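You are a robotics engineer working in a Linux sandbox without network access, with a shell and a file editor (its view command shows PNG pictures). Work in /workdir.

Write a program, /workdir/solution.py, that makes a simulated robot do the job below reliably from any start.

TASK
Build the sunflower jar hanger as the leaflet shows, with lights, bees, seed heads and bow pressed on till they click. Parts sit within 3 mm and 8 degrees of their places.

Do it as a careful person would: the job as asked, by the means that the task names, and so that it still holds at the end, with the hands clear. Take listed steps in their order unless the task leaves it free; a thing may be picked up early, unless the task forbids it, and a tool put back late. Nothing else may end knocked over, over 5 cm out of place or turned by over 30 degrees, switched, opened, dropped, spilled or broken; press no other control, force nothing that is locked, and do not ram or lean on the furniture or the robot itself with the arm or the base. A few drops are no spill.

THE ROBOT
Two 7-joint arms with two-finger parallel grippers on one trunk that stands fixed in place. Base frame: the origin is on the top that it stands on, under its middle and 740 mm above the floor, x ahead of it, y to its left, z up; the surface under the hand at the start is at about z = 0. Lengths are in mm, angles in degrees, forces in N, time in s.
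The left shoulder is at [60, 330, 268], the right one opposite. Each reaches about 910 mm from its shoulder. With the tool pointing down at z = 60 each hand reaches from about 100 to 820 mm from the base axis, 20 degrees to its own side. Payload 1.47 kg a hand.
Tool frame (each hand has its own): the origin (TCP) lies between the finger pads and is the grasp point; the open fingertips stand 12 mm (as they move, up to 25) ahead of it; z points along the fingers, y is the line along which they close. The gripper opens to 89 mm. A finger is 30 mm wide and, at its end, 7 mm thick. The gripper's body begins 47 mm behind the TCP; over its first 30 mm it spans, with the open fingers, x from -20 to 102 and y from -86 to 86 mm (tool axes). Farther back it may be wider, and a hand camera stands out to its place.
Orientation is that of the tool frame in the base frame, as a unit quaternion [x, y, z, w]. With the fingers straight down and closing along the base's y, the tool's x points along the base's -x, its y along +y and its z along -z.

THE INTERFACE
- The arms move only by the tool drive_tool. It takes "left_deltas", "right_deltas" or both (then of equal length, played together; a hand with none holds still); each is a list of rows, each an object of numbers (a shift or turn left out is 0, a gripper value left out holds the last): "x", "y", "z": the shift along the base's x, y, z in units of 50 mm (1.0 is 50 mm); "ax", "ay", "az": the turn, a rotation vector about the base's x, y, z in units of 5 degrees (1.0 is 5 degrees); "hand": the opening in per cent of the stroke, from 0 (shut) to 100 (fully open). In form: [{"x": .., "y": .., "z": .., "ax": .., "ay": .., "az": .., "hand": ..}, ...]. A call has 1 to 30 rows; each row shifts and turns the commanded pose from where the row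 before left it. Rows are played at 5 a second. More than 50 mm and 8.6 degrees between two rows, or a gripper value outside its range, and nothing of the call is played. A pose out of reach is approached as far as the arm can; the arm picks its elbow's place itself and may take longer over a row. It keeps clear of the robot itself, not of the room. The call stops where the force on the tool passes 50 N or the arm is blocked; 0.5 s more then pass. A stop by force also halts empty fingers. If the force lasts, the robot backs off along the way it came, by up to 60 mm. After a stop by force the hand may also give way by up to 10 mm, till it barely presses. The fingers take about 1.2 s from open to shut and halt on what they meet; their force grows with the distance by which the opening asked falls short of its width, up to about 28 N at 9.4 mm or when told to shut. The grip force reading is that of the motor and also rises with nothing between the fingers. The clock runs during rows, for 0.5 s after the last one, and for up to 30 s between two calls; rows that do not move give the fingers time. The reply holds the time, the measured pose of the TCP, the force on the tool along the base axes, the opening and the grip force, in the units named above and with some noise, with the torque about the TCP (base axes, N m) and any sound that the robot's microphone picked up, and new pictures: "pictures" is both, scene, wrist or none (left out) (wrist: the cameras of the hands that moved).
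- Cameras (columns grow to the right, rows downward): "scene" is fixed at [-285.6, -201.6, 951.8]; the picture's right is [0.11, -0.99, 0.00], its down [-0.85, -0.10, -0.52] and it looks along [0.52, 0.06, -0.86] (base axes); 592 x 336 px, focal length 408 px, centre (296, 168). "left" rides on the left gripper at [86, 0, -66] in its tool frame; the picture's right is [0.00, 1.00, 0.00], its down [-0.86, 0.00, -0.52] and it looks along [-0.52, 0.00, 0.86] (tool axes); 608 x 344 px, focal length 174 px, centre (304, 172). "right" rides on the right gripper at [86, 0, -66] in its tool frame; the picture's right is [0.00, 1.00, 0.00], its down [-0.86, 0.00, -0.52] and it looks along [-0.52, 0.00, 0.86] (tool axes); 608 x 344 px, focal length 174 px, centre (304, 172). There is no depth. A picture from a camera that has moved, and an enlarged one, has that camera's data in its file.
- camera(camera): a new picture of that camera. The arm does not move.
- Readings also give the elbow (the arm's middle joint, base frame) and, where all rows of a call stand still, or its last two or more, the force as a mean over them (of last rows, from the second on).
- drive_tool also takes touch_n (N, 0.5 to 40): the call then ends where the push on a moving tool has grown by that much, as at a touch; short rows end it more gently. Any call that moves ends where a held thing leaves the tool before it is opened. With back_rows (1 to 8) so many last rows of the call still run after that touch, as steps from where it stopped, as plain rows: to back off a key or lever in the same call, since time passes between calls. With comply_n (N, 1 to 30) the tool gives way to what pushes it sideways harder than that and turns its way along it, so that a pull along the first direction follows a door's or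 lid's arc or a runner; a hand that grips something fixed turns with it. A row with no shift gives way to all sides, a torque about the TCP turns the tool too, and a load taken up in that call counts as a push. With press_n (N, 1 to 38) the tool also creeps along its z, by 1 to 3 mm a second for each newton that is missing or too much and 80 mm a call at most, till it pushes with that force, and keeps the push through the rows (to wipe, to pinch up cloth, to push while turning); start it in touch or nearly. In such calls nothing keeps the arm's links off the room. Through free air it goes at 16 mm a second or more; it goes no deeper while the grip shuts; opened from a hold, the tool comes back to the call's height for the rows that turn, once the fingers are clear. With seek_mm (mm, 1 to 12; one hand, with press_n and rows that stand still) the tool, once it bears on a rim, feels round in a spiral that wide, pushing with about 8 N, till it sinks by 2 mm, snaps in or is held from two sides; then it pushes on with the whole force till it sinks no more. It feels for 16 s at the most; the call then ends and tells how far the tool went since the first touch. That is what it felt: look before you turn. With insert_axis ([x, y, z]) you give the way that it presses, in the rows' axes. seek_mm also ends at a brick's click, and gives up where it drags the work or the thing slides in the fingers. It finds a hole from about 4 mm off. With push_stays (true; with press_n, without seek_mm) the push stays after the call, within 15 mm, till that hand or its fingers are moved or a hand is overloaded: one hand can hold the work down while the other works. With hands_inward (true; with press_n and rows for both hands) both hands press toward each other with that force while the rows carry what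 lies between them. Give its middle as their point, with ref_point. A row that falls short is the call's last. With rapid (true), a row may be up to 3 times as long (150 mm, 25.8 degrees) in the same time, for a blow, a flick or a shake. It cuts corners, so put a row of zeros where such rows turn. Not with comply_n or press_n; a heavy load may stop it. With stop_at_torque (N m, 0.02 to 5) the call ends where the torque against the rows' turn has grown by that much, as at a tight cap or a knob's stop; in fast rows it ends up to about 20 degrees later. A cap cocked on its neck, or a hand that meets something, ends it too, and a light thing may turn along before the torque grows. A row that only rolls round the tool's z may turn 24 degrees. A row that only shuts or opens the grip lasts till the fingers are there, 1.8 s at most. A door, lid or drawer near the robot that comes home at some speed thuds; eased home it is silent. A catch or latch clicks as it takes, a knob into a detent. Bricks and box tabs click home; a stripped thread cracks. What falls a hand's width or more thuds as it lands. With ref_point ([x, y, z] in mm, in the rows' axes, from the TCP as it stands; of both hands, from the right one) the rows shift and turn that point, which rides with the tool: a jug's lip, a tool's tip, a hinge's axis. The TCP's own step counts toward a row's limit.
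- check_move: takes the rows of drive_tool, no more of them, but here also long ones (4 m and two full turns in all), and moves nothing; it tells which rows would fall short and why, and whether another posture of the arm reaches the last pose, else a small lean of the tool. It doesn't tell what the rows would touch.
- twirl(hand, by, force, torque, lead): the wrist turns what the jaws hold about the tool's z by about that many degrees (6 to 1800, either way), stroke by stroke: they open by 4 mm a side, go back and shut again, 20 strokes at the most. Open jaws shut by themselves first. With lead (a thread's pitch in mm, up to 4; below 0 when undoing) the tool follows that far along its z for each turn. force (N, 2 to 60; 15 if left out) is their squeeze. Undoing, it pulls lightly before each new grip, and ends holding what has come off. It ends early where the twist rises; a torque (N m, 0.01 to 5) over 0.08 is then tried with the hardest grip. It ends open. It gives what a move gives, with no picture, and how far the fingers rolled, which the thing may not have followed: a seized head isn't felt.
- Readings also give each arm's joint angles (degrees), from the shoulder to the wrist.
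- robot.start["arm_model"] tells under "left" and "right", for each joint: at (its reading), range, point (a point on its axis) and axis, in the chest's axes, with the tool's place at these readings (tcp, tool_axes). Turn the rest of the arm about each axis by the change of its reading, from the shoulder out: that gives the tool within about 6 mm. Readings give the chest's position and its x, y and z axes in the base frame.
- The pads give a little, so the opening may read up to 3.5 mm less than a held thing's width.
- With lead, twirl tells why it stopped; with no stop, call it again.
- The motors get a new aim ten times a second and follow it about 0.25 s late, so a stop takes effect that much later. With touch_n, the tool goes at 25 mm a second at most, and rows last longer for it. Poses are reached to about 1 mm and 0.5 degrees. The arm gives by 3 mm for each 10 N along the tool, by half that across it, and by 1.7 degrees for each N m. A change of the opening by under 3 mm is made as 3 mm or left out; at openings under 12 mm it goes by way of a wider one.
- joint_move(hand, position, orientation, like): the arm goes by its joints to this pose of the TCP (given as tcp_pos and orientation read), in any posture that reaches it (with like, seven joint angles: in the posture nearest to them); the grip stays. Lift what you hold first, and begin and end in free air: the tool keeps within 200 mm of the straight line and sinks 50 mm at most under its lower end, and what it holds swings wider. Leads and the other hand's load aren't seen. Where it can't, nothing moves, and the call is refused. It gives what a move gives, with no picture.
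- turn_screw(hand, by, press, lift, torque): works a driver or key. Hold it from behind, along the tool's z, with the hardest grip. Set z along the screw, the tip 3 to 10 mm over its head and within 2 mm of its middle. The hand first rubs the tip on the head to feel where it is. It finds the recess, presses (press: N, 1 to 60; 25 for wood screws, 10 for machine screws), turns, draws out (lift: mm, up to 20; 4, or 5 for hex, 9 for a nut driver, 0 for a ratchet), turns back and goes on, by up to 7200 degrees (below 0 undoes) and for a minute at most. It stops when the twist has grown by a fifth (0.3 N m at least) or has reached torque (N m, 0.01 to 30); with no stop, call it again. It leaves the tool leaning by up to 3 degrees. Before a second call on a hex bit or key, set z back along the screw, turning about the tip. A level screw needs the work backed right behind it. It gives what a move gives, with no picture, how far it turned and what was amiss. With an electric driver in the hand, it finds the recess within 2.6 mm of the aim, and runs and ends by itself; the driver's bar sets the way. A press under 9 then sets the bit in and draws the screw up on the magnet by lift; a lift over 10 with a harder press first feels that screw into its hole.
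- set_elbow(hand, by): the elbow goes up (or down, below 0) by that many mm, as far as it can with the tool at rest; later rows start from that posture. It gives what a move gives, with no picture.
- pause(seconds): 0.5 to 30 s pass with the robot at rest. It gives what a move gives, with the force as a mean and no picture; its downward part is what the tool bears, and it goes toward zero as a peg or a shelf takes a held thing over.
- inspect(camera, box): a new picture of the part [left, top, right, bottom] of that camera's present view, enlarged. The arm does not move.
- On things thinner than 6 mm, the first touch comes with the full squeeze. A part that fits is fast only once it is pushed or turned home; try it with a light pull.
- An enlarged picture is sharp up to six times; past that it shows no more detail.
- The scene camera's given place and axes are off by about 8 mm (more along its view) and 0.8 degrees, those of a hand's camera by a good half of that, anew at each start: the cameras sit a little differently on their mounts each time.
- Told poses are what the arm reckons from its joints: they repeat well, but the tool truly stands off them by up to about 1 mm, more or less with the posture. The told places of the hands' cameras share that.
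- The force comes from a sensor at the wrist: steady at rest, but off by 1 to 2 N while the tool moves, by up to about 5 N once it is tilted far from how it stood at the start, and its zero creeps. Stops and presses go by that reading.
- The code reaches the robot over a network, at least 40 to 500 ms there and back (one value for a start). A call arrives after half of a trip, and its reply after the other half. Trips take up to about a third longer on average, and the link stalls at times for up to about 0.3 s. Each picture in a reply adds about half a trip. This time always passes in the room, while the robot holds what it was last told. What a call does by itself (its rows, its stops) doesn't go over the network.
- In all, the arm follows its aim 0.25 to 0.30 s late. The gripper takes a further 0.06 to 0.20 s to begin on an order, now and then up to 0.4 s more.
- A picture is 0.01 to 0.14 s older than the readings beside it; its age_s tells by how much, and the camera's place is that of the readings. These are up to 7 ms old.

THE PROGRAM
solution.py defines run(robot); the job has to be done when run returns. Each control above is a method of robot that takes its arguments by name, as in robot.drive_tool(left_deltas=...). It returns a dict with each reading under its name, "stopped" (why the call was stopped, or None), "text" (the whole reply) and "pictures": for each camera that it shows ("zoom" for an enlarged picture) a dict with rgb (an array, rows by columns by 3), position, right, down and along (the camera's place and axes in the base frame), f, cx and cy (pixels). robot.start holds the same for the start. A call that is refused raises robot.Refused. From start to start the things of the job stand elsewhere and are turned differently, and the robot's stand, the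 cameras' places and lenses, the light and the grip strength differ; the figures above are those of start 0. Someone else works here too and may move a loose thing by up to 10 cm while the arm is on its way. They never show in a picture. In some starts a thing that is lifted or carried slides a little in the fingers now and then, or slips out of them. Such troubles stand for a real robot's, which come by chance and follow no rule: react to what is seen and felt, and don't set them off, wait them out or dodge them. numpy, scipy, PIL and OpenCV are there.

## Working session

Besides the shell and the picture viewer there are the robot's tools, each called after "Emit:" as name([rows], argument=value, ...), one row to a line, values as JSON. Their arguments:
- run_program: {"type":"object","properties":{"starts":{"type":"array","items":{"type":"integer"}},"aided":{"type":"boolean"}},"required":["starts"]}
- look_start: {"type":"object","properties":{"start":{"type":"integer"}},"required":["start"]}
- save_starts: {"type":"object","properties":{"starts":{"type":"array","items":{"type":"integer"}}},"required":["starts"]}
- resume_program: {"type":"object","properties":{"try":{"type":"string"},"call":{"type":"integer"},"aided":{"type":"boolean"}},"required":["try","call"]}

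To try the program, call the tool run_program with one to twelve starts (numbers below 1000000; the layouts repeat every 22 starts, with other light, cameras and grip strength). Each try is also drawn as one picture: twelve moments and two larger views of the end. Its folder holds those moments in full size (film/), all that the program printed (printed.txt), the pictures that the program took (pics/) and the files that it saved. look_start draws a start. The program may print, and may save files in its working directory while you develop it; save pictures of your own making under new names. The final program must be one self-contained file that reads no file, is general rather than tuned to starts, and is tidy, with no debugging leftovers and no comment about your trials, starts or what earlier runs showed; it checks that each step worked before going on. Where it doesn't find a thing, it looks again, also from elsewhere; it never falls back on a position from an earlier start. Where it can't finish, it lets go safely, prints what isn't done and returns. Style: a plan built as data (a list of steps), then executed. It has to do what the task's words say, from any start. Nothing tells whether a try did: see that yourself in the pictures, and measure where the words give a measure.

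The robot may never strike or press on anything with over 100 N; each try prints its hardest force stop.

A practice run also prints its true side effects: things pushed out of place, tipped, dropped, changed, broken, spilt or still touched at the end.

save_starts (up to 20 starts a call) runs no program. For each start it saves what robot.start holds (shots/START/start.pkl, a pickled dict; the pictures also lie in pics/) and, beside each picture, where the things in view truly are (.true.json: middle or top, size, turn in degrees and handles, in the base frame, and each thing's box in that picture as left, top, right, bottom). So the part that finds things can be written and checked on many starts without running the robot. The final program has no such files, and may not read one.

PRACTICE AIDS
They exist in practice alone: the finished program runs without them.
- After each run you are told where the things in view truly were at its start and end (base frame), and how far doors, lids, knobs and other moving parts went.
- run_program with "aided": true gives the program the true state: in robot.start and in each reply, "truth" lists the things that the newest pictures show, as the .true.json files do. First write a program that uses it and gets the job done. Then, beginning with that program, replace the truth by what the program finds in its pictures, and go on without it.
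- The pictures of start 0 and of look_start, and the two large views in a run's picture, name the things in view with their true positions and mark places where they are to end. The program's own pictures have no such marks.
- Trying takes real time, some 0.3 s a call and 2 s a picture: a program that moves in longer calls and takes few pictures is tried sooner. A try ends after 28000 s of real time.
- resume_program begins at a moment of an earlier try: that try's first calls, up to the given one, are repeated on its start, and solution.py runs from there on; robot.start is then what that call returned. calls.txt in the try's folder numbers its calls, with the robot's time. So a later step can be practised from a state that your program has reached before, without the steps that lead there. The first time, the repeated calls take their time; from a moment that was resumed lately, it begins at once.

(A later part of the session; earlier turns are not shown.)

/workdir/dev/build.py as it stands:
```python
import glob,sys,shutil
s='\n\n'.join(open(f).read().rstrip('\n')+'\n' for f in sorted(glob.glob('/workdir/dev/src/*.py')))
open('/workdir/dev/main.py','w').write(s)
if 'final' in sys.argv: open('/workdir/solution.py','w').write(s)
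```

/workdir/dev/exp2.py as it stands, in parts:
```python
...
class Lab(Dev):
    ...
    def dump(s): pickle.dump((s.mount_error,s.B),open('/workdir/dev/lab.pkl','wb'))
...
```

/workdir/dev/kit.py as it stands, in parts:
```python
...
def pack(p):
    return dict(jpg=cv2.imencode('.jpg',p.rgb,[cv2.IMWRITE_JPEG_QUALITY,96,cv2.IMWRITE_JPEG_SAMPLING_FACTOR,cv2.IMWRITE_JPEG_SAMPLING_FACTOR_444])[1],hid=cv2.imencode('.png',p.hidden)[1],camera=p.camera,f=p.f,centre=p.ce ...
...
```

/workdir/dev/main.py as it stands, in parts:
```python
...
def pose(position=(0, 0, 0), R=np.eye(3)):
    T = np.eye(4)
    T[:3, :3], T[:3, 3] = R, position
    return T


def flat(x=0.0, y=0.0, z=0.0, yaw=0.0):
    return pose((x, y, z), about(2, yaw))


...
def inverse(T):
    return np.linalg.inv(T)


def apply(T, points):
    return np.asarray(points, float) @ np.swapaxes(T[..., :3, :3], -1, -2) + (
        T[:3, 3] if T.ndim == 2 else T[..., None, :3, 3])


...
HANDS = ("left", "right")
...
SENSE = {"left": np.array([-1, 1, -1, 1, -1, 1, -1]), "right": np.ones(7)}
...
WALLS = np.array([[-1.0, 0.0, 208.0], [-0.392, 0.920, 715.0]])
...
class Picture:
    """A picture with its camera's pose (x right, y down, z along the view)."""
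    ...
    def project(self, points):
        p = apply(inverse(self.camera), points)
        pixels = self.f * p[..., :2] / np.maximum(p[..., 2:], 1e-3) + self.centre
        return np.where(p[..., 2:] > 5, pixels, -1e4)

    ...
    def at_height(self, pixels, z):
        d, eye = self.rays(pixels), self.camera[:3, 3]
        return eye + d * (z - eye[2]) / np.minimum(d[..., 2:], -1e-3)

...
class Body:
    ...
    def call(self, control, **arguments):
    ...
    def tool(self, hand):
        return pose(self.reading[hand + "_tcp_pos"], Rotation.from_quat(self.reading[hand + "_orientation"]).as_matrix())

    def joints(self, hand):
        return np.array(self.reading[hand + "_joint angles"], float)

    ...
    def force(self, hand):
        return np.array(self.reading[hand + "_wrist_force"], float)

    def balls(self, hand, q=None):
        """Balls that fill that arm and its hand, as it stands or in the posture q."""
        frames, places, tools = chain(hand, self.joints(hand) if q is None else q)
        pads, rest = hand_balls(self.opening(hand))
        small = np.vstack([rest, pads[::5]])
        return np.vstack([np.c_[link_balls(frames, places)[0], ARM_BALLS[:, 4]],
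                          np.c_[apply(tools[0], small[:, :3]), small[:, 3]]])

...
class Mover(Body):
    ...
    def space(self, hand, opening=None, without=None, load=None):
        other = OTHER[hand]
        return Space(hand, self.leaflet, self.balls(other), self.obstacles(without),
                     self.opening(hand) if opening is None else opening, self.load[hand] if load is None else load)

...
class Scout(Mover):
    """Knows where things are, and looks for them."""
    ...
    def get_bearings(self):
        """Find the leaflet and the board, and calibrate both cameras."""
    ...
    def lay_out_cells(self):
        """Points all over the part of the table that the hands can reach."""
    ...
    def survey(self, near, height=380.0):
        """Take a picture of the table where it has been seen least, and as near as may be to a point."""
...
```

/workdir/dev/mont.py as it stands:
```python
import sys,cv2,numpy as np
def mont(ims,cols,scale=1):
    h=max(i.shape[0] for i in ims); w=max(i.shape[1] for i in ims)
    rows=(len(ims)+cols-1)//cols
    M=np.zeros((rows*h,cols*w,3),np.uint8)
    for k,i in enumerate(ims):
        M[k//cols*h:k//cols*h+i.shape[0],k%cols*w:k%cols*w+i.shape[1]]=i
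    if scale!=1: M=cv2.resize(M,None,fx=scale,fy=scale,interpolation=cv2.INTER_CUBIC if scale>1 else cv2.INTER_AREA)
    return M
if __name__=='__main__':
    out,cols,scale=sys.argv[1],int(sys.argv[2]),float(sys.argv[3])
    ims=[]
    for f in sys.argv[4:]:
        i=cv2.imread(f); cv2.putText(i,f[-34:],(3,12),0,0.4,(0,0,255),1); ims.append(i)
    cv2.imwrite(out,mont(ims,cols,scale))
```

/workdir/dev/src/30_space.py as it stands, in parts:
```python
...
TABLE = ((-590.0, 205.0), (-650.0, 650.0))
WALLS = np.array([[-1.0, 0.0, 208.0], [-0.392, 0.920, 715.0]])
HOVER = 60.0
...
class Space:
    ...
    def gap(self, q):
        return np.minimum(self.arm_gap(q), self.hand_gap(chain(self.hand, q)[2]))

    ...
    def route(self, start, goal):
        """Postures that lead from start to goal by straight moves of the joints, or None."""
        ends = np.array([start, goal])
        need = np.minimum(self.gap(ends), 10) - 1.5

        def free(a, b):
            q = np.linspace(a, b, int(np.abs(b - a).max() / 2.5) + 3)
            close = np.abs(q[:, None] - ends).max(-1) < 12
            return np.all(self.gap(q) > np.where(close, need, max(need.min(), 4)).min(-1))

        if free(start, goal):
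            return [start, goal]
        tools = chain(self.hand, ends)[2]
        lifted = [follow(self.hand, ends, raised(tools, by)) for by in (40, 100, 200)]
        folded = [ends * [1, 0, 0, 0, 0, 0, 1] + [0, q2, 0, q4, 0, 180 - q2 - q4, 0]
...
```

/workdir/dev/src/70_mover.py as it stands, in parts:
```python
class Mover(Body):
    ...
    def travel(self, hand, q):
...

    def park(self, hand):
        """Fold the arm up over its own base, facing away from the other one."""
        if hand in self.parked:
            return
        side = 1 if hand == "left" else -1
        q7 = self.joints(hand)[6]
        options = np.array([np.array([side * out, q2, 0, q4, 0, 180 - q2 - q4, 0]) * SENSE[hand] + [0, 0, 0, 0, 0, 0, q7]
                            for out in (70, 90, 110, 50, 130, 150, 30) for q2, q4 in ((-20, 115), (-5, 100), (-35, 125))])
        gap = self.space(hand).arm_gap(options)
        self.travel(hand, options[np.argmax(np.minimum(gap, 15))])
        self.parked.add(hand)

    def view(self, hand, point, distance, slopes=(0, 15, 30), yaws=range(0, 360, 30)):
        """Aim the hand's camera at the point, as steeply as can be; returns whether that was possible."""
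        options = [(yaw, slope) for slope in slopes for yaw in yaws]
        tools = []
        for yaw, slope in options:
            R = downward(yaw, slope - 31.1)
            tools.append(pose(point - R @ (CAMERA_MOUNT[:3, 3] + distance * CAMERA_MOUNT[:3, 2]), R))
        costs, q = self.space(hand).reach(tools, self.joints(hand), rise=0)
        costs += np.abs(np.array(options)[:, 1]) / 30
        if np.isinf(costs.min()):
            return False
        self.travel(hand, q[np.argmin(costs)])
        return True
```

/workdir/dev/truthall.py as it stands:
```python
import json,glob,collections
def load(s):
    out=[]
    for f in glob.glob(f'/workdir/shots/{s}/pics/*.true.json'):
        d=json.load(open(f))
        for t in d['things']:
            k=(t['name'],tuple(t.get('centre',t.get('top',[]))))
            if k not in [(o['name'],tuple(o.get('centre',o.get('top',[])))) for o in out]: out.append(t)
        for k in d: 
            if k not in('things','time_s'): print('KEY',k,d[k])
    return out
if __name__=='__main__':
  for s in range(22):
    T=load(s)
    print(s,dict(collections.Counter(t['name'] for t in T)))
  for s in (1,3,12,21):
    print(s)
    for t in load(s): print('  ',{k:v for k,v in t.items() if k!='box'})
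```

View /workdir/runs/015_start18/film.png

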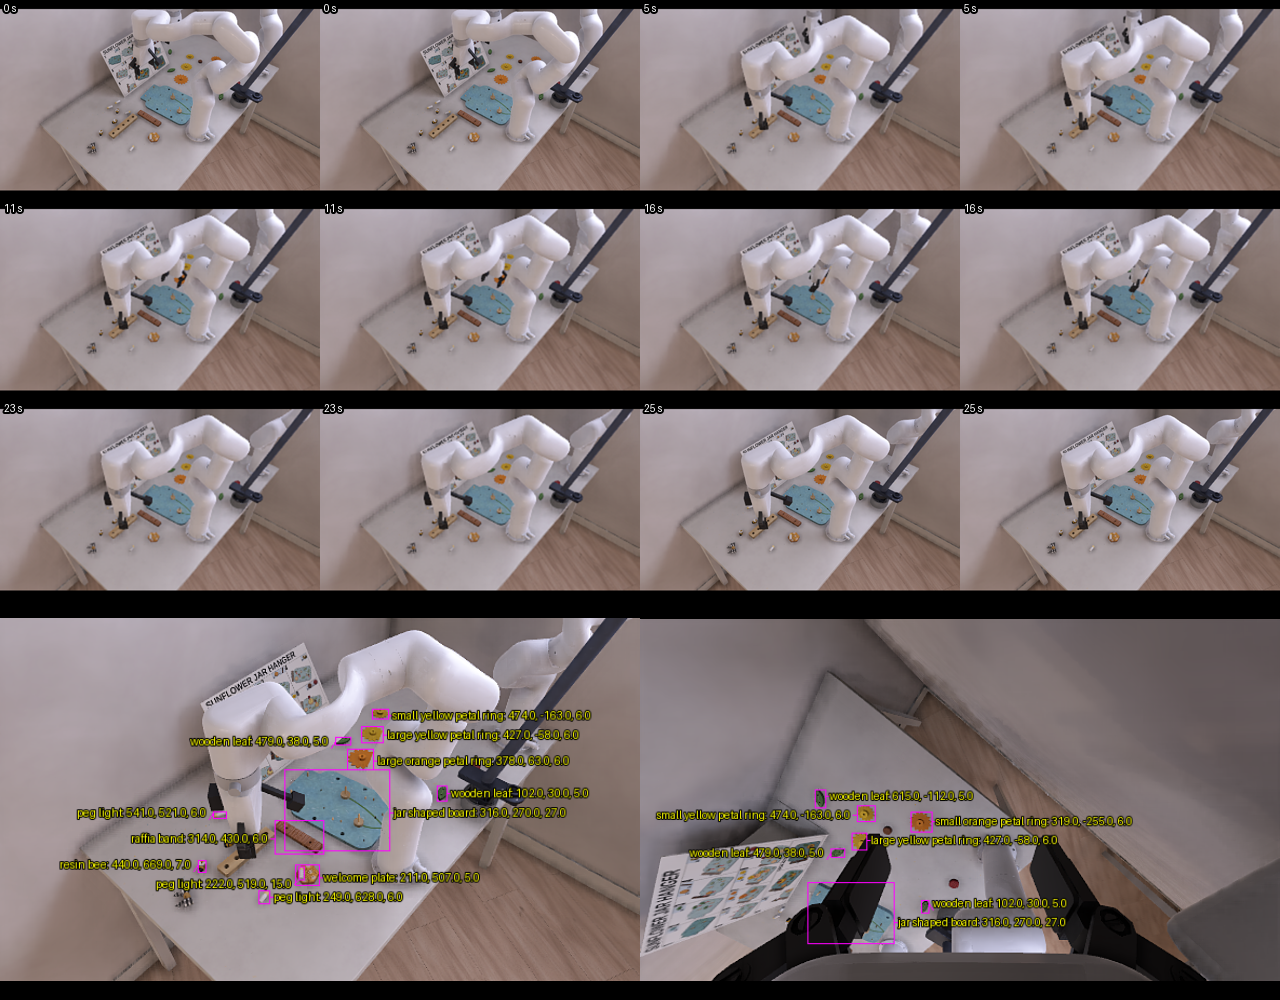

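```bash
cd /workdir; cat runs/015_start18/calls.txt | tr '\n' ';'; ls runs/015_start18/film runs/015_start18/pics | head -70 | tr '\n' ' '; cat runs/015_start2/printed.txt | head -12
```

```text
1 5.2 s joint_move;2 6.7 s joint_move;3 7.9 s pause;4 8.1 s camera;5 8.9 s inspect;6 9.1 s inspect;7 11.2 s joint_move;8 12.4 s pause;9 12.6 s camera;10 12.8 s inspect;11 13.1 s inspect;12 13.3 s inspect;13 13.6 s inspect;14 16.3 s joint_move;15 17.4 s pause;16 17.6 s camera;17 17.8 s inspect;18 18.1 s inspect;19 18.4 s inspect;20 18.6 s inspect;21 21.3 s joint_move;22 23.4 s joint_move;23 25.0 s joint_move;runs/015_start18/film: 00_0s.png 01_0s.png 02_5s.png 03_5s.png 04_11s.png 05_11s.png 06_16s.png 07_16s.png 08_23s.png 09_23s.png 10_25s.png 11_25s.png  runs/015_start18/pics: 000_left.json 000_left.png 000_right.json 000_right.png 000_scene.json 000_scene.png 005_right.json 005_right.png 006_zoom.json 006_zoom.png 007_zoom.json 007_zoom.png 011_right.json 011_right.png 012_zoom.json 012_zoom.png 013_zoom.json 013_zoom.png 014_zoom.json 014_zoom.png 015_zoom.json 015_zoom.png 019_right.json 019_right.png 020_zoom.json 020_zoom.png 021_zoom.json 021_zoom.png 022_zoom.json 022_zoom.png 023_zoom.json 023_zoom.png leaflet [ 526.44 -171.16] -0.5760614478369205 board [(array([ 324., -196.]), np.float64(-90.00000000000001)), (array([ 324., -196.]), np.float64(90.0))] 0.8721942929591993
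   guesses [(array([ 336.31, -194.49,    2.38]), np.float64(-89.89736214131152), np.float32(0.9681839)), (array([ 336.46, -194.64,    2.39]), np.float64(89.89486807160475), np.float32(0.384415))]
   cal left 3 [ 1.82  2.41  2.63  0.11 -0.29  0.75 -0.33  2.28  0.   -0.77] 0.71596986
   guesses [(array([ 339.03, -192.31,   -4.93]), np.float64(-89.15847021372983), np.float32(0.97639555)), (array([ 341.68, -197.75,    3.85]), np.float64(90.5997192686822), np.float32(0.25301814))]
   cal right 3 [-1.1   1.21 -4.39 -0.12 -0.11  0.26  1.91 -0.41 -0.   -0.31] 0.7427816
0 right [ 411.02 -138.86  371.35] [-0.23 -0.13 -0.97] (1376, 1824, 3) 277 unseen 746 of 1023
1 right [ 352.25 -607.7   384.29] [ 0.  0. -1.] (1376, 1824, 3) 329 unseen 459 of 1023
2 left [508.79 257.19 378.46] [ 0.    0.01 -1.  ] (1376, 1216, 3) 272 unseen 247 of 1023
3 left [ 89.37  26.38 378.36] [ 0.   -0.01 -1.  ] (1376, 1824, 3) 251 unseen 151 of 1023
4 right [  83.31 -607.86  384.79] [-0.  0. -1.] (1376, 1824, 3) 223 unseen 76 of 1023
real 78.5136604309082 sim 79.4
Traceback (most recent call last):
```

```bash
cd /workdir; cat >> dev/kit.py <<'E'
class Logged:
    "wraps the robot: writes every call to log.txt"
    def __init__(s,robot): s.r=robot; s.start=robot.start; s.Refused=robot.Refused; s.f=open('log.txt','w'); s.n=0; s.truth={}
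    def __getattr__(s,name):
        def f(**k):
            short={a:(np.round(b,1).tolist() if a in('position','like') else (len(b),{x:round(y,3) for x,y in b[0].items() if y}) if 'deltas' in a else b) for a,b in k.items() if a!='orientation'}
            try: r=getattr(s.r,name)(**k)
            except s.Refused as e: print('REFUSED',name,short,e,file=s.f,flush=True); raise
            s.n+=1; h=k.get('hand') or ('left' if 'left_deltas' in k else 'right' if 'right_deltas' in k else None)
            print(s.n,r.get('t'),name,short,*([r[h+'_tcp_pos'],'q',r[h+'_joint angles'],'F',r[h+'_wrist_force'],'w',r[h+'_grip_width']] if h else []),(r.get('stopped') or '')[:70],r.get('heard',''),file=s.f,flush=True)
            if name in('camera','inspect'):
                for t in r.get('truth',[]): s.truth[(t['name'],*t.get('centre',[]))]=t
            return r
        return f
E
cat > solution.py <<'E'
import sys; sys.path.insert(0,'/workdir/dev')
from kit import *
def run(robot):
    robot=Logged(robot); s=Scout(robot); s.call('pause',seconds=0.5)
    for h in HANDS: print(h,s.joints(h),s.tool(h)[:3,3],s.reading[h+'_elbow'],s.force(h))
    s.call('camera',camera='right'); s.call('camera',camera='scene')
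    s.leaflet=flat(537.3,199,0,-1.09); sp=s.space('right'); b=s.balls('right'); l=apply(inverse(s.leaflet),b[:,:3])
    print(np.c_[b,l[:,:2]@WALLS[1,:2]+WALLS[1,2]-b[:,3]])
E
```

```text
(no output)
```

Emit:
resume_program(try="015_start18", call=23, aided=true)

```text
start 18: the program ran to its end; ended at 27 s after 3 calls; force stops 1, the hardest at 50 N; side effects: none; picture: runs/016_start18/film.png
truly, at the start (base frame, mm): jar shaped board middle [316.0, 270.0, 27.0], turned -174.0 degrees; wooden leaf middle [102.0, 30.0, 5.0], turned 110.0 degrees; wooden leaf middle [615.0, -112.0, 5.0], turned 127.0 degrees; wooden leaf middle [479.0, 38.0, 5.0], turned -113.0 degrees; large orange petal ring middle [378.0, 63.0, 6.0], turned 159.0 degrees; large yellow petal ring middle [427.0, -58.0, 6.0], turned -173.0 degrees; small orange petal ring middle [319.0, -255.0, 6.0], turned 144.0 degrees; small yellow petal ring middle [474.0, -163.0, 6.0], turned 72.0 degrees; raffia band middle [314.0, 430.0, 6.0], turned -86.0 degrees; welcome plate middle [211.0, 507.0, 5.0], turned -15.0 degrees; peg light middle [538.0, 464.0, 6.0], turned -12.0 degrees; peg light middle [541.0, 521.0, 6.0], turned -23.0 degrees; peg light middle [434.0, 481.0, 6.0], turned 154.0 degrees; peg light middle [249.0, 628.0, 6.0], turned -174.0 degrees; peg light middle [222.0, 519.0, 15.0], turned 46.0 degrees; resin bee middle [440.0, 669.0, 7.0], turned 127.0 degrees
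truly, at the end (base frame, mm): jar shaped board middle [316.0, 270.0, 27.0], turned -174.0 degrees; wooden leaf middle [102.0, 30.0, 5.0], turned 110.0 degrees; wooden leaf middle [615.0, -112.0, 5.0], turned 127.0 degrees; wooden leaf middle [479.0, 38.0, 5.0], turned -113.0 degrees; large orange petal ring middle [378.0, 63.0, 6.0], turned 159.0 degrees; large yellow petal ring middle [427.0, -58.0, 6.0], turned -173.0 degrees; small orange petal ring middle [319.0, -255.0, 6.0], turned 144.0 degrees; small yellow petal ring middle [474.0, -163.0, 6.0], turned 72.0 degrees; raffia band middle [314.0, 430.0, 6.0], turned -86.0 degrees; welcome plate middle [211.0, 507.0, 5.0], turned -15.0 degrees; peg light middle [538.0, 464.0, 6.0], turned -12.0 degrees; peg light middle [541.0, 521.0, 6.0], turned -23.0 degrees; peg light middle [434.0, 481.0, 6.0], turned 154.0 degrees; peg light middle [249.0, 628.0, 6.0], turned -174.0 degrees; peg light middle [222.0, 519.0, 15.0], turned 46.0 degrees; resin bee middle [440.0, 669.0, 7.0], turned 127.0 degrees
left [-69.7 -20.   -0.4 115.    0.   85.  153. ] [187.6 680.6 361.7] [42.0, 282.1, 561.1] [ 0.4  0.  -0.6]
right [-42.6 -38.6   4.4 118.3   4.2  87.9  13.7] [ 316.3 -505.1  441.7] [-41.9, -230.9, 530.3] [0.  0.3 0. ]
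[[  97.23 -289.51  268.     62.    364.78]
 [  22.77 -370.49  268.     62.    317.58]
 [  52.51 -255.19  338.34   58.    417.35]
 [ -15.18 -328.8   338.34   58.    374.44]
 [ -18.07 -258.21  400.86   56.    442.98]
 [ -32.28 -242.54  467.21   60.    458.84]
 [ -10.18 -192.27  527.25   66.    491.17]
 [ -73.25 -269.72  532.04   66.    442.97]
 [  26.31 -224.12  597.1    66.    447.97]
 [ -30.46 -293.83  601.41   66.    404.59]
 [  49.88 -299.49  628.37   52.    383.26]
 [  99.83 -339.46  639.89   50.    329.49]
 [ 176.5  -349.55  653.31   48.    293.43]
 [ 126.8  -412.22  651.37   48.    253.92]
 [ 241.08 -394.83  667.6    50.    225.26]
 [ 185.18 -465.33  665.42   50.    180.82]
 [ 269.25 -475.38  692.48   52.    138.02]
 [ 280.15 -482.22  633.87   48.    131.6 ]
 [ 353.97 -466.01  478.97   15.    151.99]
 [ 358.96 -456.95  499.32   20.    153.52]
 [ 320.48 -483.12  511.46   24.    139.66]
 [ 342.34 -463.37  523.46   24.    149.79]
 [ 309.96 -483.17  542.27   34.    133.55]
 [ 265.54 -535.52  470.62   15.    120.64]
 [ 253.28 -540.02  489.34   20.    116.06]
 [ 285.99 -510.24  508.2    24.    127.43]
 [ 260.49 -527.71  515.73   24.    120.77]
 [ 284.87 -502.9   539.9    34.    124.65]
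 [ 292.33 -489.85  568.43   45.    122.96]
 [ 286.88 -486.43  597.73   45.    128.17]
 [ 354.92 -564.91  530.47   26.     48.92]
 [ 339.61 -548.8   558.51   14.     81.6 ]
 [ 324.1  -530.94  574.02   14.    103.97]
 [ 348.15 -467.09  434.81    3.8   164.36]
 [ 356.05 -478.35  444.96    3.8   150.97]
 [ 277.5  -531.97  429.23    3.8   130.65]
 [ 285.39 -543.23  439.38    3.8   117.26]
 [ 358.95 -479.99  454.91    6.5   145.66]
 [ 273.18 -533.11  457.43    6.5   128.52]]
```

```bash
cd /workdir; ls runs/016_start18/pics | tail -4; cat > /tmp/t.py <<'E'
import sys; sys.path.insert(0,'/workdir/dev')
from kit import *
import json
ims=[]
def room(f,L):
    d=json.load(open(f[:-3]+'json')); im=cv2.resize(cv2.imread(f),None,fx=2,fy=2)
    d=d.get('camera_data',d); 
    cam=pose(d['position'],np.column_stack([d['right'],d['down'],d['along']])); p=Picture(im,cam,d['f']*2,np.array([d['cx'],d['cy']])*2.)
    def line(a,b,c):
        for x in p.project(apply(L,np.linspace(a,b,150))):
            if abs(x).max()<5000: cv2.circle(im,tuple(np.int32(x)),1,c,-1)
    for z in (-740,0): 
        line([210,-707,z],[-1390,-1389,z],(0,0,255)); line([210,-707,z],[210,1500,z],(0,0,255))
    line([210,-707,-740],[210,-707,900],(0,0,255))
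    for a,b in (([-590,-650,0],[210,-650,0]),([-590,650,0],[210,650,0]),([-590,-650,0],[-590,650,0])): line(a,b,(255,0,0))
    return im
fs=sorted(glob.glob('runs/016_start18/pics/*right.png'))[-1:]
print(open(fs[0][:-3]+'json').read()[:300])
cv2.imwrite('v/tmp.png',room(fs[0],flat(537.3,199,0,0)))
E
python3 /tmp/t.py
```

```text
030_right.json
030_right.png
031_scene.json
031_scene.png
{"position": [355.7, -564.2, 523.1], "right": [-0.7846, -0.6155, -0.0739], "down": [-0.6012, 0.7262, 0.3334], "along": [-0.1516, 0.306, -0.9399], "f": 174.2, "cx": 304.0, "cy": 172.0, "age_s": 0.025}
```

View /workdir/v/tmp.png

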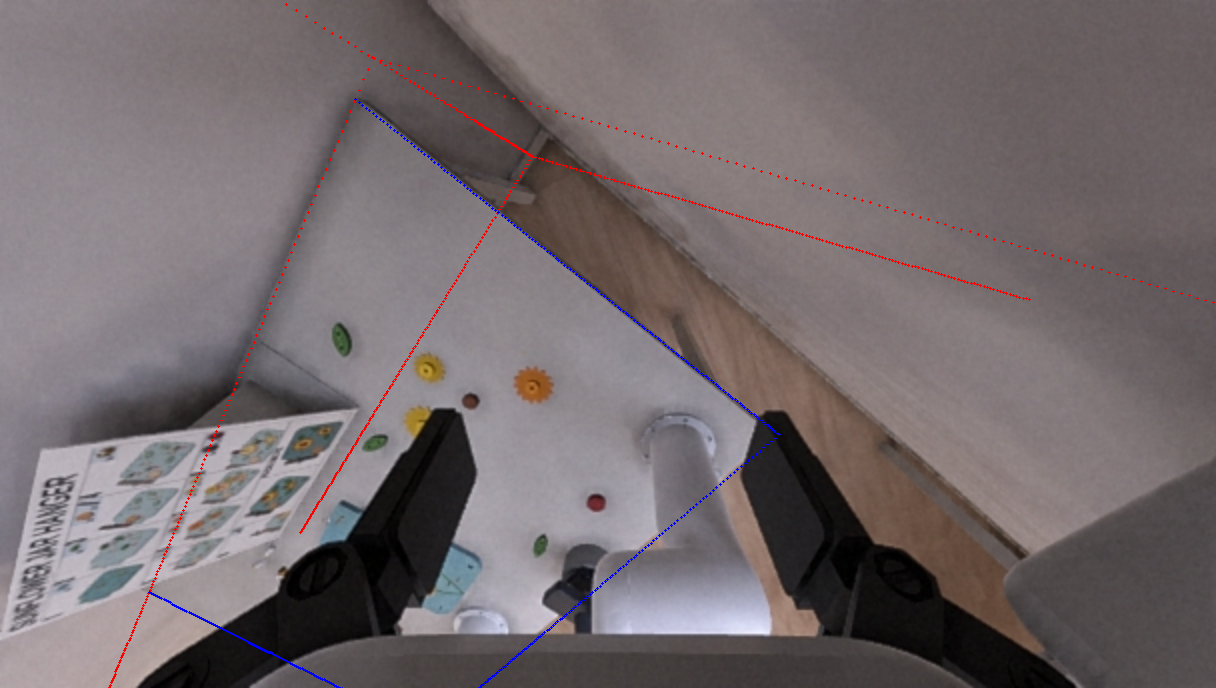

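```bash
cd /workdir; cat > /tmp/t.py <<'E'
import sys; sys.path.insert(0,'/workdir/dev')
from kit import *
import json
def load(f):
    d=json.load(open(f[:-3]+'json')); im=cv2.imread(f)
    cam=pose(d['position'],np.column_stack([d['right'],d['down'],d['along']])); return Picture(im,cam,d['f'],np.array([d['cx'],d['cy']])*1.)
L=flat(537.3,199,0,0)
p=load('runs/016_start18/pics/030_right.png')
print(apply(inverse(L),p.at_height(np.array([[550,140],[780,325],[1020,560]])/2,-740)))
ims=[]
for run in ('015_start2',):
    for f in sorted(glob.glob(f'runs/{run}/pics/*[tl][e].png')+glob.glob(f'runs/{run}/pics/*t.png')):
        p=load(f); L=flat(536,-198,0,0); im=p.rgb.copy()
        def line(a,b,c):
            for x in p.project(apply(L,np.linspace(a,b,100))):
                if abs(x).max()<5000: cv2.circle(im,tuple(np.int32(x)),1,c,-1)
        for y in (-800,800): line([210,y,-740],[-1390,y,-740],(0,0,255))
        for a,b in (([-590,-650,0],[210,-650,0]),([-590,650,0],[210,650,0]),([-590,-650,0],[-590,650,0])): line(a,b,(255,0,0))
        cv2.putText(im,f[-16:],(3,12),0,0.4,(0,0,255),1); ims.append(im)
print(len(ims)); cv2.imwrite('v/tmp.png',mont(ims[-6:],2,1.2))
E
python3 /tmp/t.py
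```

```text
[[  190.8   -782.04  -740.  ]
 [ -824.42  -810.78  -740.  ]
 [-2416.85  -719.53  -740.  ]]
13
```

View /workdir/v/tmp.png

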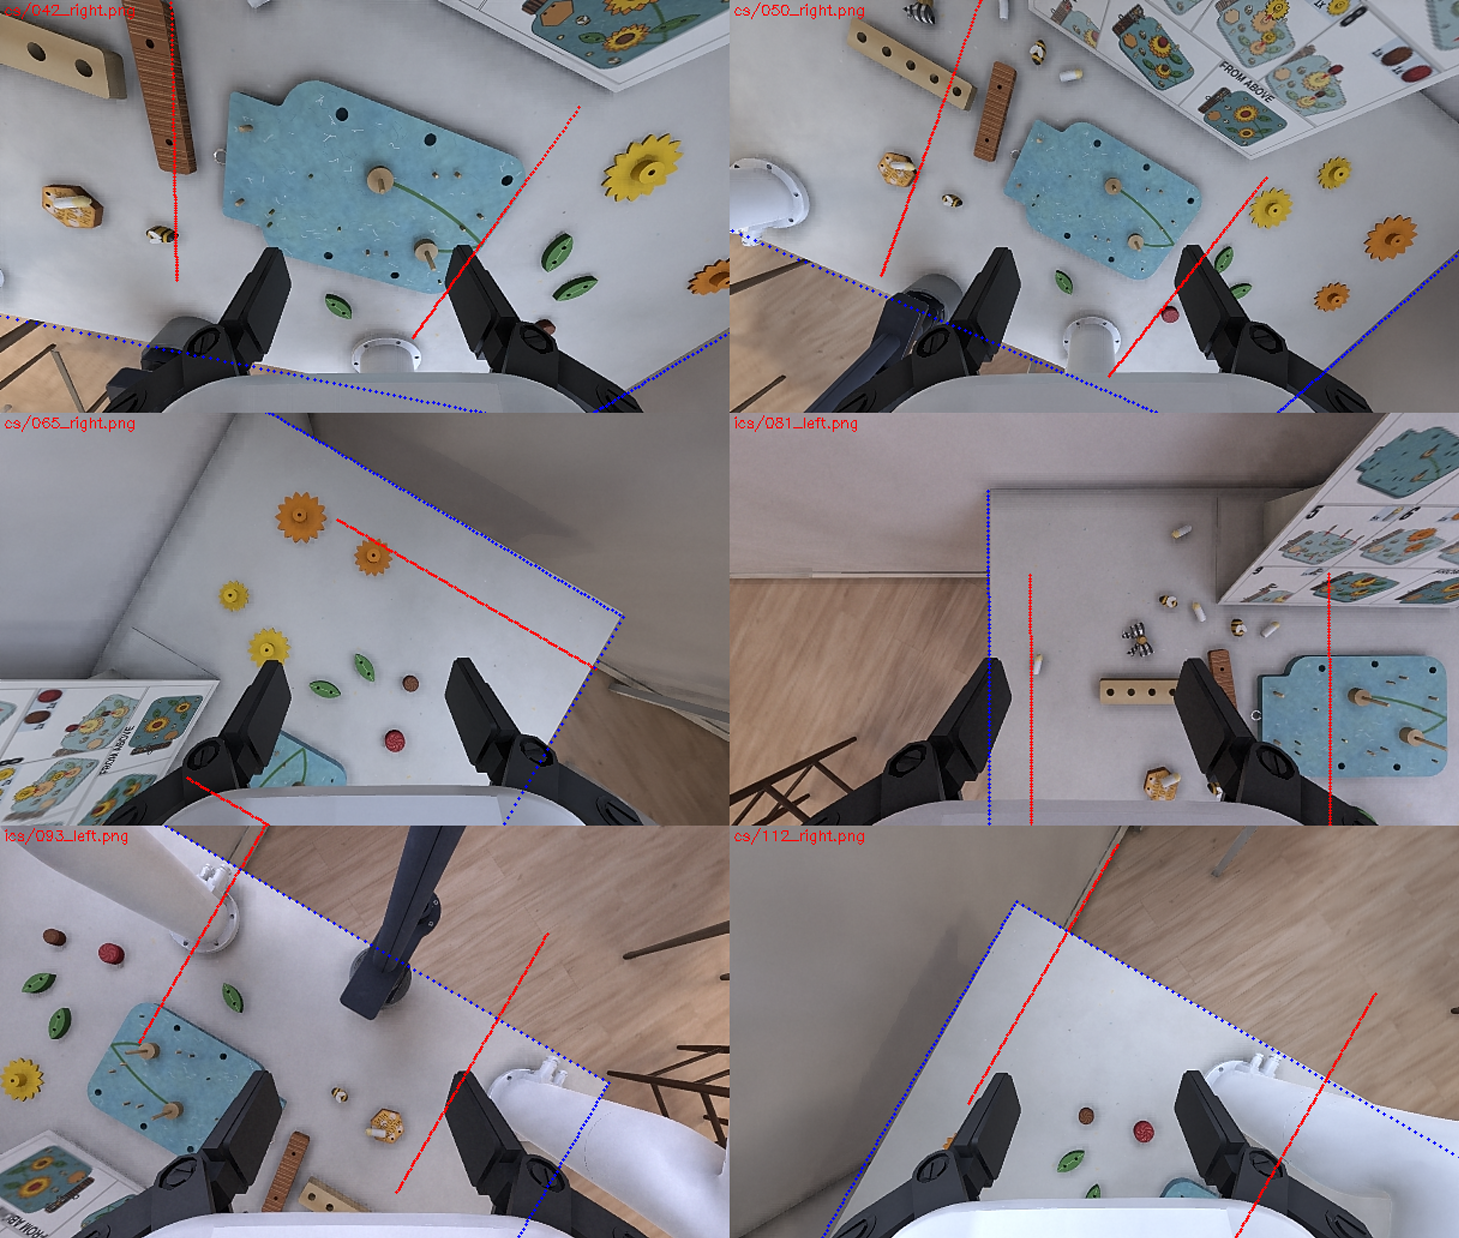

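```bash
cd /workdir; python3 - <<'E'
s=open('dev/src/30_space.py').read()
s=s.replace("WALLS = np.array([[-1.0, 0.0, 208.0], [-0.392, 0.920, 715.0]])","WALLS = np.array([[-1.0, 0.0, 205.0], [0.0, 1.0, 765.0]])")
open('dev/src/30_space.py','w').write(s)
s=open('dev/src/70_mover.py').read()
old=s[s.index('    def park('):s.index('    def view(')]
new='''    def park(self, hand):
        """Fold the arm up over its own base, facing away from the other one."""
        if hand in self.parked:
            return
        side, roll = (1 if hand == "left" else -1), self.joints(hand)[6] * SENSE[hand][6]
        options = np.array([[side * out, -25, 0, 75, 0, 130, np.clip(roll + turn, -150, 150)]
                            for out in range(0, 151, 15) for turn in (0, 60, -60, 120, -120)])
        cost = np.abs(side * options[:, 0] - 75) / 15 + np.abs(options[:, 6] - roll) / 60
        options = options * SENSE[hand]
        self.travel(hand, options[np.argmin(cost + np.maximum(15 - self.space(hand).gap(options), 0))])
        self.parked.add(hand)

'''
s=s.replace(old,new); open('dev/src/70_mover.py','w').write(s)
s=open('dev/src/30_space.py').read()
s=s.replace('''        need = np.minimum(self.gap(ends), 10) - 1.5
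''','''        need = np.minimum(self.gap(ends), 10) - 1.5
        if need[1] < -3:
            return None
''')
open('dev/src/30_space.py','w').write(s)
E
python3 dev/build.py
cat > solution.py <<'E'
import sys; sys.path.insert(0,'/workdir/dev')
from kit import *
def run(robot):
    robot=Logged(robot); s=Scout(robot); t0=time.time(); log=dict(views=[])
    try:
        s.get_bearings(); s.lay_out_cells()
        log.update(leaflet=s.leaflet,board=s.board.pose,mount=s.mount_error)
        for i in range(6):
            robot.truth={}
            try: p,cells=s.survey(s.board.middle+[100,0,0])
            except Trouble as e: print('TROUBLE',e); continue
            if p is None: print('no view'); continue
            log['views'].append(dict(p=pack(p),cells=cells,truth=list(robot.truth.values()),read={k:v for k,v in s.reading.items() if k not in('pictures','text','truth')}))
    finally:
        pickle.dump(log,open('survey.pkl','wb')); print('unseen',(s.looks==0).sum(),'real',time.time()-t0,'sim',s.reading['t'])
E
```

```text
(no output)
```

Emit:
run_program(starts=[0,2,3,18], aided=true)

```text
start 0: the program ran to its end; ended at 110 s after 131 calls; force stops 0; side effects: none; picture: runs/017_start0/film.png
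truly, at the start (base frame, mm): jar shaped board middle [281.0, -212.0, 27.0], turned -131.0 degrees; wooden leaf middle [533.0, -471.0, 5.0], turned -169.0 degrees; wooden leaf middle [519.0, -592.0, 5.0], turned 46.0 degrees; wooden leaf middle [729.0, -403.0, 5.0], turned 49.0 degrees; large orange petal ring middle [420.0, -420.0, 6.0], turned 91.0 degrees; large yellow petal ring middle [837.0, -364.0, 6.0], turned 106.0 degrees; small orange petal ring middle [762.0, -477.0, 6.0], turned -149.0 degrees; small yellow petal ring middle [510.0, -254.0, 6.0], turned -154.0 degrees; raffia band middle [252.0, -22.0, 6.0], turned -49.0 degrees; welcome plate middle [86.0, -62.0, 5.0], turned -7.0 degrees; peg light middle [137.0, -111.0, 6.0], turned 123.0 degrees; peg light middle [32.0, 195.0, 6.0], turned 167.0 degrees; peg light middle [367.0, 41.0, 6.0], turned 39.0 degrees; peg light middle [445.0, -48.0, 6.0], turned 132.0 degrees; resin bee middle [255.0, 130.0, 7.0], turned -83.0 degrees; resin bee middle [365.0, 185.0, 7.0], turned 146.0 degrees
truly, at the end (base frame, mm): jar shaped board middle [281.0, -212.0, 27.0], turned -131.0 degrees; wooden leaf middle [519.0, -592.0, 5.0], turned 46.0 degrees; large orange petal ring middle [420.0, -420.0, 6.0], turned 91.0 degrees; large yellow petal ring middle [837.0, -364.0, 6.0], turned 106.0 degrees; raffia band middle [252.0, -22.0, 6.0], turned -49.0 degrees; welcome plate middle [86.0, -62.0, 5.0], turned -7.0 degrees; peg light middle [137.0, -111.0, 6.0], turned 123.0 degrees; peg light middle [-75.0, 36.0, 6.0], turned 163.0 degrees; peg light middle [32.0, 195.0, 6.0], turned 167.0 degrees; peg light middle [367.0, 41.0, 6.0], turned 39.0 degrees; peg light middle [445.0, -48.0, 6.0], turned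 132.0 degrees; resin bee middle [255.0, 130.0, 7.0], turned -83.0 degrees; resin bee middle [365.0, 185.0, 7.0], turned 146.0 degrees; resin bee middle [305.0, 99.0, 7.0], turned -49.0 degrees; gingham bow middle [335.0, 282.0, 8.0], turned 120.0 degrees; light holder middle [158.0, 101.0, 8.0], turned -45.0 degrees
leaflet [531.61 -56.89] 45.22108846611334 board [(array([ 276., -236.]), np.float64(-130.0)), (array([ 276., -240.]), np.float64(50.0))] 0.7133095924277414
   guesses [(array([ 276.72, -224.4 ,    3.34]), np.float64(-130.96219138972666), np.float32(0.8568433)), (array([ 268.17, -234.51,    3.17]), np.float64(48.94100380774027), np.float32(0.21315694))]
   cal left 3 [ 2.16 -3.42  3.19 -0.05  0.67  0.64 -2.1  -5.23  0.   -0.5 ] 0.6348749
   guesses [(array([ 274.53, -218.55,    3.2 ]), np.float64(-131.30410892670636), np.float32(0.89620376)), (array([ 274.66, -218.53,    3.31]), np.float64(48.643411582000354), np.float32(0.3561922))]
   cal right 3 [-0.78 -1.49  3.16 -0.13 -0.07 -0.05  1.24 -0.4   0.    0.02] 0.6785878
unseen 83 real 97.12828588485718 sim 107.1

start 2: the program ran to its end; ended at 88 s after 127 calls; force stops 0; side effects: none; picture: runs/017_start2/film.png
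truly, at the start (base frame, mm): jar shaped board middle [339.0, -184.0, 27.0], turned -90.0 degrees; wooden leaf middle [355.0, -460.0, 5.0], turned 11.0 degrees; wooden leaf middle [157.0, -212.0, 5.0], turned 59.0 degrees; wooden leaf middle [311.0, -530.0, 5.0], turned -27.0 degrees; large orange petal ring middle [547.0, -711.0, 6.0], turned -100.0 degrees; large yellow petal ring middle [480.0, -472.0, 6.0], turned -69.0 degrees; small orange petal ring middle [397.0, -713.0, 6.0], turned -106.0 degrees; small yellow petal ring middle [584.0, -525.0, 6.0], turned -174.0 degrees; raffia band middle [380.0, 30.0, 6.0], turned -82.0 degrees; welcome plate middle [214.0, 142.0, 5.0], turned -14.0 degrees; peg light middle [232.0, 127.0, 15.0], turned -61.0 degrees; peg light middle [665.0, 105.0, 6.0], turned 22.0 degrees; peg light middle [522.0, 74.0, 6.0], turned -68.0 degrees; peg light middle [430.0, 361.0, 6.0], turned 170.0 degrees; peg light middle [491.0, -52.0, 6.0], turned 44.0 degrees; resin bee middle [541.0, 128.0, 7.0], turned 65.0 degrees
truly, at the end (base frame, mm): jar shaped board middle [339.0, -184.0, 27.0], turned -90.0 degrees; wooden leaf middle [355.0, -460.0, 5.0], turned 11.0 degrees; wooden leaf middle [157.0, -212.0, 5.0], turned 59.0 degrees; wooden leaf middle [311.0, -530.0, 5.0], turned -27.0 degrees; large orange petal ring middle [547.0, -711.0, 6.0], turned -100.0 degrees; large yellow petal ring middle [480.0, -472.0, 6.0], turned -69.0 degrees; small orange petal ring middle [397.0, -713.0, 6.0], turned -106.0 degrees; small yellow petal ring middle [584.0, -525.0, 6.0], turned -174.0 degrees; raffia band middle [380.0, 30.0, 6.0], turned -82.0 degrees; welcome plate middle [214.0, 142.0, 5.0], turned -14.0 degrees; peg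 light middle [232.0, 127.0, 15.0], turned -61.0 degrees; peg light middle [665.0, 105.0, 6.0], turned 22.0 degrees; peg light middle [522.0, 74.0, 6.0], turned -68.0 degrees; peg light middle [430.0, 361.0, 6.0], turned 170.0 degrees; peg light middle [491.0, -52.0, 6.0], turned 44.0 degrees; resin bee middle [541.0, 128.0, 7.0], turned 65.0 degrees
leaflet [ 526.44 -171.16] -0.5760614478369205 board [(array([ 324., -196.]), np.float64(-90.00000000000001)), (array([ 324., -196.]), np.float64(90.0))] 0.8721942929591993
   guesses [(array([ 336.07, -194.34,    1.88]), np.float64(-89.87460497081862), np.float32(0.963231)), (array([ 336.17, -194.33,    1.91]), np.float64(90.1312106615571), np.float32(0.37378675))]
   cal left 3 [ 1.54  2.66  2.54  0.08 -0.24  0.37 -0.37  2.63  0.   -0.4 ] 0.7052938
   guesses [(array([ 338.73, -192.53,   -4.69]), np.float64(-89.16106186795844), np.float32(0.9587712)), (array([ 341.46, -197.81,    4.24]), np.float64(90.64908495172942), np.float32(0.24934489))]
   cal right 3 [-1.62  1.1  -4.47 -0.15  0.    0.    1.79 -0.29 -0.   -0.02] 0.7399765
unseen 28 real 80.75138187408447 sim 86.3

start 3: the program ran to its end; ended at 95 s after 132 calls; force stops 0; side effects: none; picture: runs/017_start3/film.png
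truly, at the start (base frame, mm): jar shaped board middle [364.0, -181.0, 27.0], turned -45.0 degrees; wooden leaf middle [693.0, -409.0, 5.0], turned -96.0 degrees; wooden leaf middle [572.0, -181.0, 5.0], turned 157.0 degrees; wooden leaf middle [731.0, -509.0, 5.0], turned -155.0 degrees; large orange petal ring middle [525.0, -368.0, 6.0], turned -34.0 degrees; large yellow petal ring middle [782.0, -282.0, 6.0], turned -161.0 degrees; small orange petal ring middle [533.0, -560.0, 6.0], turned 41.0 degrees; small yellow petal ring middle [850.0, -440.0, 6.0], turned -124.0 degrees; raffia band middle [208.0, -25.0, 6.0], turned -47.0 degrees; welcome plate middle [103.0, -105.0, 5.0], turned 40.0 degrees; peg light middle [301.0, 158.0, 6.0], turned 45.0 degrees; peg light middle [124.0, 34.0, 6.0], turned -91.0 degrees; peg light middle [467.0, -32.0, 6.0], turned 53.0 degrees; peg light middle [417.0, 8.0, 6.0], turned -176.0 degrees; resin bee middle [41.0, 160.0, 7.0], turned -49.0 degrees; resin bee middle [175.0, -342.0, 7.0], turned 42.0 degrees
truly, at the end (base frame, mm): jar shaped board middle [364.0, -181.0, 27.0], turned -45.0 degrees; wooden leaf middle [693.0, -409.0, 5.0], turned -96.0 degrees; wooden leaf middle [731.0, -509.0, 5.0], turned -155.0 degrees; large orange petal ring middle [525.0, -368.0, 6.0], turned -34.0 degrees; large yellow petal ring middle [782.0, -282.0, 6.0], turned -161.0 degrees; small orange petal ring middle [533.0, -560.0, 6.0], turned 41.0 degrees; small yellow petal ring middle [850.0, -440.0, 6.0], turned -124.0 degrees; raffia band middle [208.0, -25.0, 6.0], turned -47.0 degrees; welcome plate middle [103.0, -105.0, 5.0], turned 40.0 degrees; peg light middle [301.0, 158.0, 6.0], turned 45.0 degrees; peg light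 middle [124.0, 34.0, 6.0], turned -91.0 degrees; peg light middle [208.0, 134.0, 6.0], turned -167.0 degrees; peg light middle [467.0, -32.0, 6.0], turned 53.0 degrees; peg light middle [417.0, 8.0, 6.0], turned -176.0 degrees; resin bee middle [184.0, 189.0, 7.0], turned 149.0 degrees; resin bee middle [41.0, 160.0, 7.0], turned -49.0 degrees
leaflet [512.28 -42.86] 43.55785870295919 board [(array([ 368., -188.]), np.float64(-45.000000000000014)), (array([ 372., -188.]), np.float64(140.0))] 0.8949361747490382
   guesses [(array([ 372.46, -191.96,   -5.34]), np.float64(-44.249297737943216), np.float32(0.8809284)), (array([ 372.74, -192.34,   -5.16]), np.float64(135.55956577614415), np.float32(0.28028673))]
   cal left 3 [ 4.35 -0.54 -5.48 -0.11  0.05 -0.1  -4.6   1.05 -0.    0.08] 0.6766311
   guesses [(array([ 371.26, -186.47,   11.89]), np.float64(-44.37128366294701), np.float32(1.0173631)), (array([ 363.03, -195.73,    5.35]), np.float64(126.37652513292281), np.float32(0.15998363))]
   cal right 3 [-0.83 -0.75 12.09  0.19  0.1   0.18  0.16 -0.58 -0.01 -0.15] 0.7318652
unseen 67 real 87.75468134880066 sim 93.4

start 18: the program ran to its end; ended at 94 s after 125 calls; force stops 0; side effects: none; picture: runs/017_start18/film.png
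truly, at the start (base frame, mm): jar shaped board middle [316.0, 270.0, 27.0], turned -174.0 degrees; wooden leaf middle [102.0, 30.0, 5.0], turned 110.0 degrees; wooden leaf middle [615.0, -112.0, 5.0], turned 127.0 degrees; wooden leaf middle [479.0, 38.0, 5.0], turned -113.0 degrees; large orange petal ring middle [378.0, 63.0, 6.0], turned 159.0 degrees; large yellow petal ring middle [427.0, -58.0, 6.0], turned -173.0 degrees; small orange petal ring middle [319.0, -255.0, 6.0], turned 144.0 degrees; small yellow petal ring middle [474.0, -163.0, 6.0], turned 72.0 degrees; raffia band middle [314.0, 430.0, 6.0], turned -86.0 degrees; welcome plate middle [211.0, 507.0, 5.0], turned -15.0 degrees; peg light middle [538.0, 464.0, 6.0], turned -12.0 degrees; peg light middle [541.0, 521.0, 6.0], turned -23.0 degrees; peg light middle [434.0, 481.0, 6.0], turned 154.0 degrees; peg light middle [249.0, 628.0, 6.0], turned -174.0 degrees; peg light middle [222.0, 519.0, 15.0], turned 46.0 degrees; resin bee middle [440.0, 669.0, 7.0], turned 127.0 degrees
truly, at the end (base frame, mm): jar shaped board middle [316.0, 270.0, 27.0], turned -174.0 degrees; wooden leaf middle [102.0, 30.0, 5.0], turned 110.0 degrees; wooden leaf middle [615.0, -112.0, 5.0], turned 127.0 degrees; wooden leaf middle [479.0, 38.0, 5.0], turned -113.0 degrees; large orange petal ring middle [378.0, 63.0, 6.0], turned 159.0 degrees; large yellow petal ring middle [427.0, -58.0, 6.0], turned -173.0 degrees; small orange petal ring middle [319.0, -255.0, 6.0], turned 144.0 degrees; small yellow petal ring middle [474.0, -163.0, 6.0], turned 72.0 degrees; raffia band middle [314.0, 430.0, 6.0], turned -86.0 degrees; welcome plate middle [211.0, 507.0, 5.0], turned -15.0 degrees; peg light middle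 [538.0, 464.0, 6.0], turned -12.0 degrees; peg light middle [541.0, 521.0, 6.0], turned -23.0 degrees; peg light middle [434.0, 481.0, 6.0], turned 154.0 degrees; peg light middle [249.0, 628.0, 6.0], turned -174.0 degrees; peg light middle [222.0, 519.0, 15.0], turned 46.0 degrees; resin bee middle [440.0, 669.0, 7.0], turned 127.0 degrees
leaflet [537.29 198.99] -1.0880796011751546 board [(array([308., 264.]), np.float64(-175.00000000000003)), (array([308., 264.]), np.float64(5.0))] 0.7830424417976205
   guesses [(array([305.39, 269.32,  -1.65]), np.float64(-174.41098036925783), np.float32(0.93124884)), (array([305.62, 269.15,  -1.49]), np.float64(5.583256000420049), np.float32(0.3005282))]
   cal right 3 [-0.39  2.14 -1.36  0.14  0.1   1.63 -1.4   0.28  0.   -1.55] 0.7155804
   guesses [(array([305.91, 263.95,   6.31]), np.float64(-173.50844040782914), np.float32(0.9535922)), (array([306.06, 263.95,   6.3 ]), np.float64(6.418153871349059), np.float32(0.3024867))]
   cal left 3 [ 3.46 -3.96  5.65  0.1  -0.14 -0.76 -1.33 -4.06  0.    0.69] 0.7068955
unseen 52 real 79.64843988418579 sim 90.5
```

```bash
cd /workdir; grep -B1 -A1 REFUSED runs/017*/log.txt | cut -c1-260
```

```text
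(no output)
```

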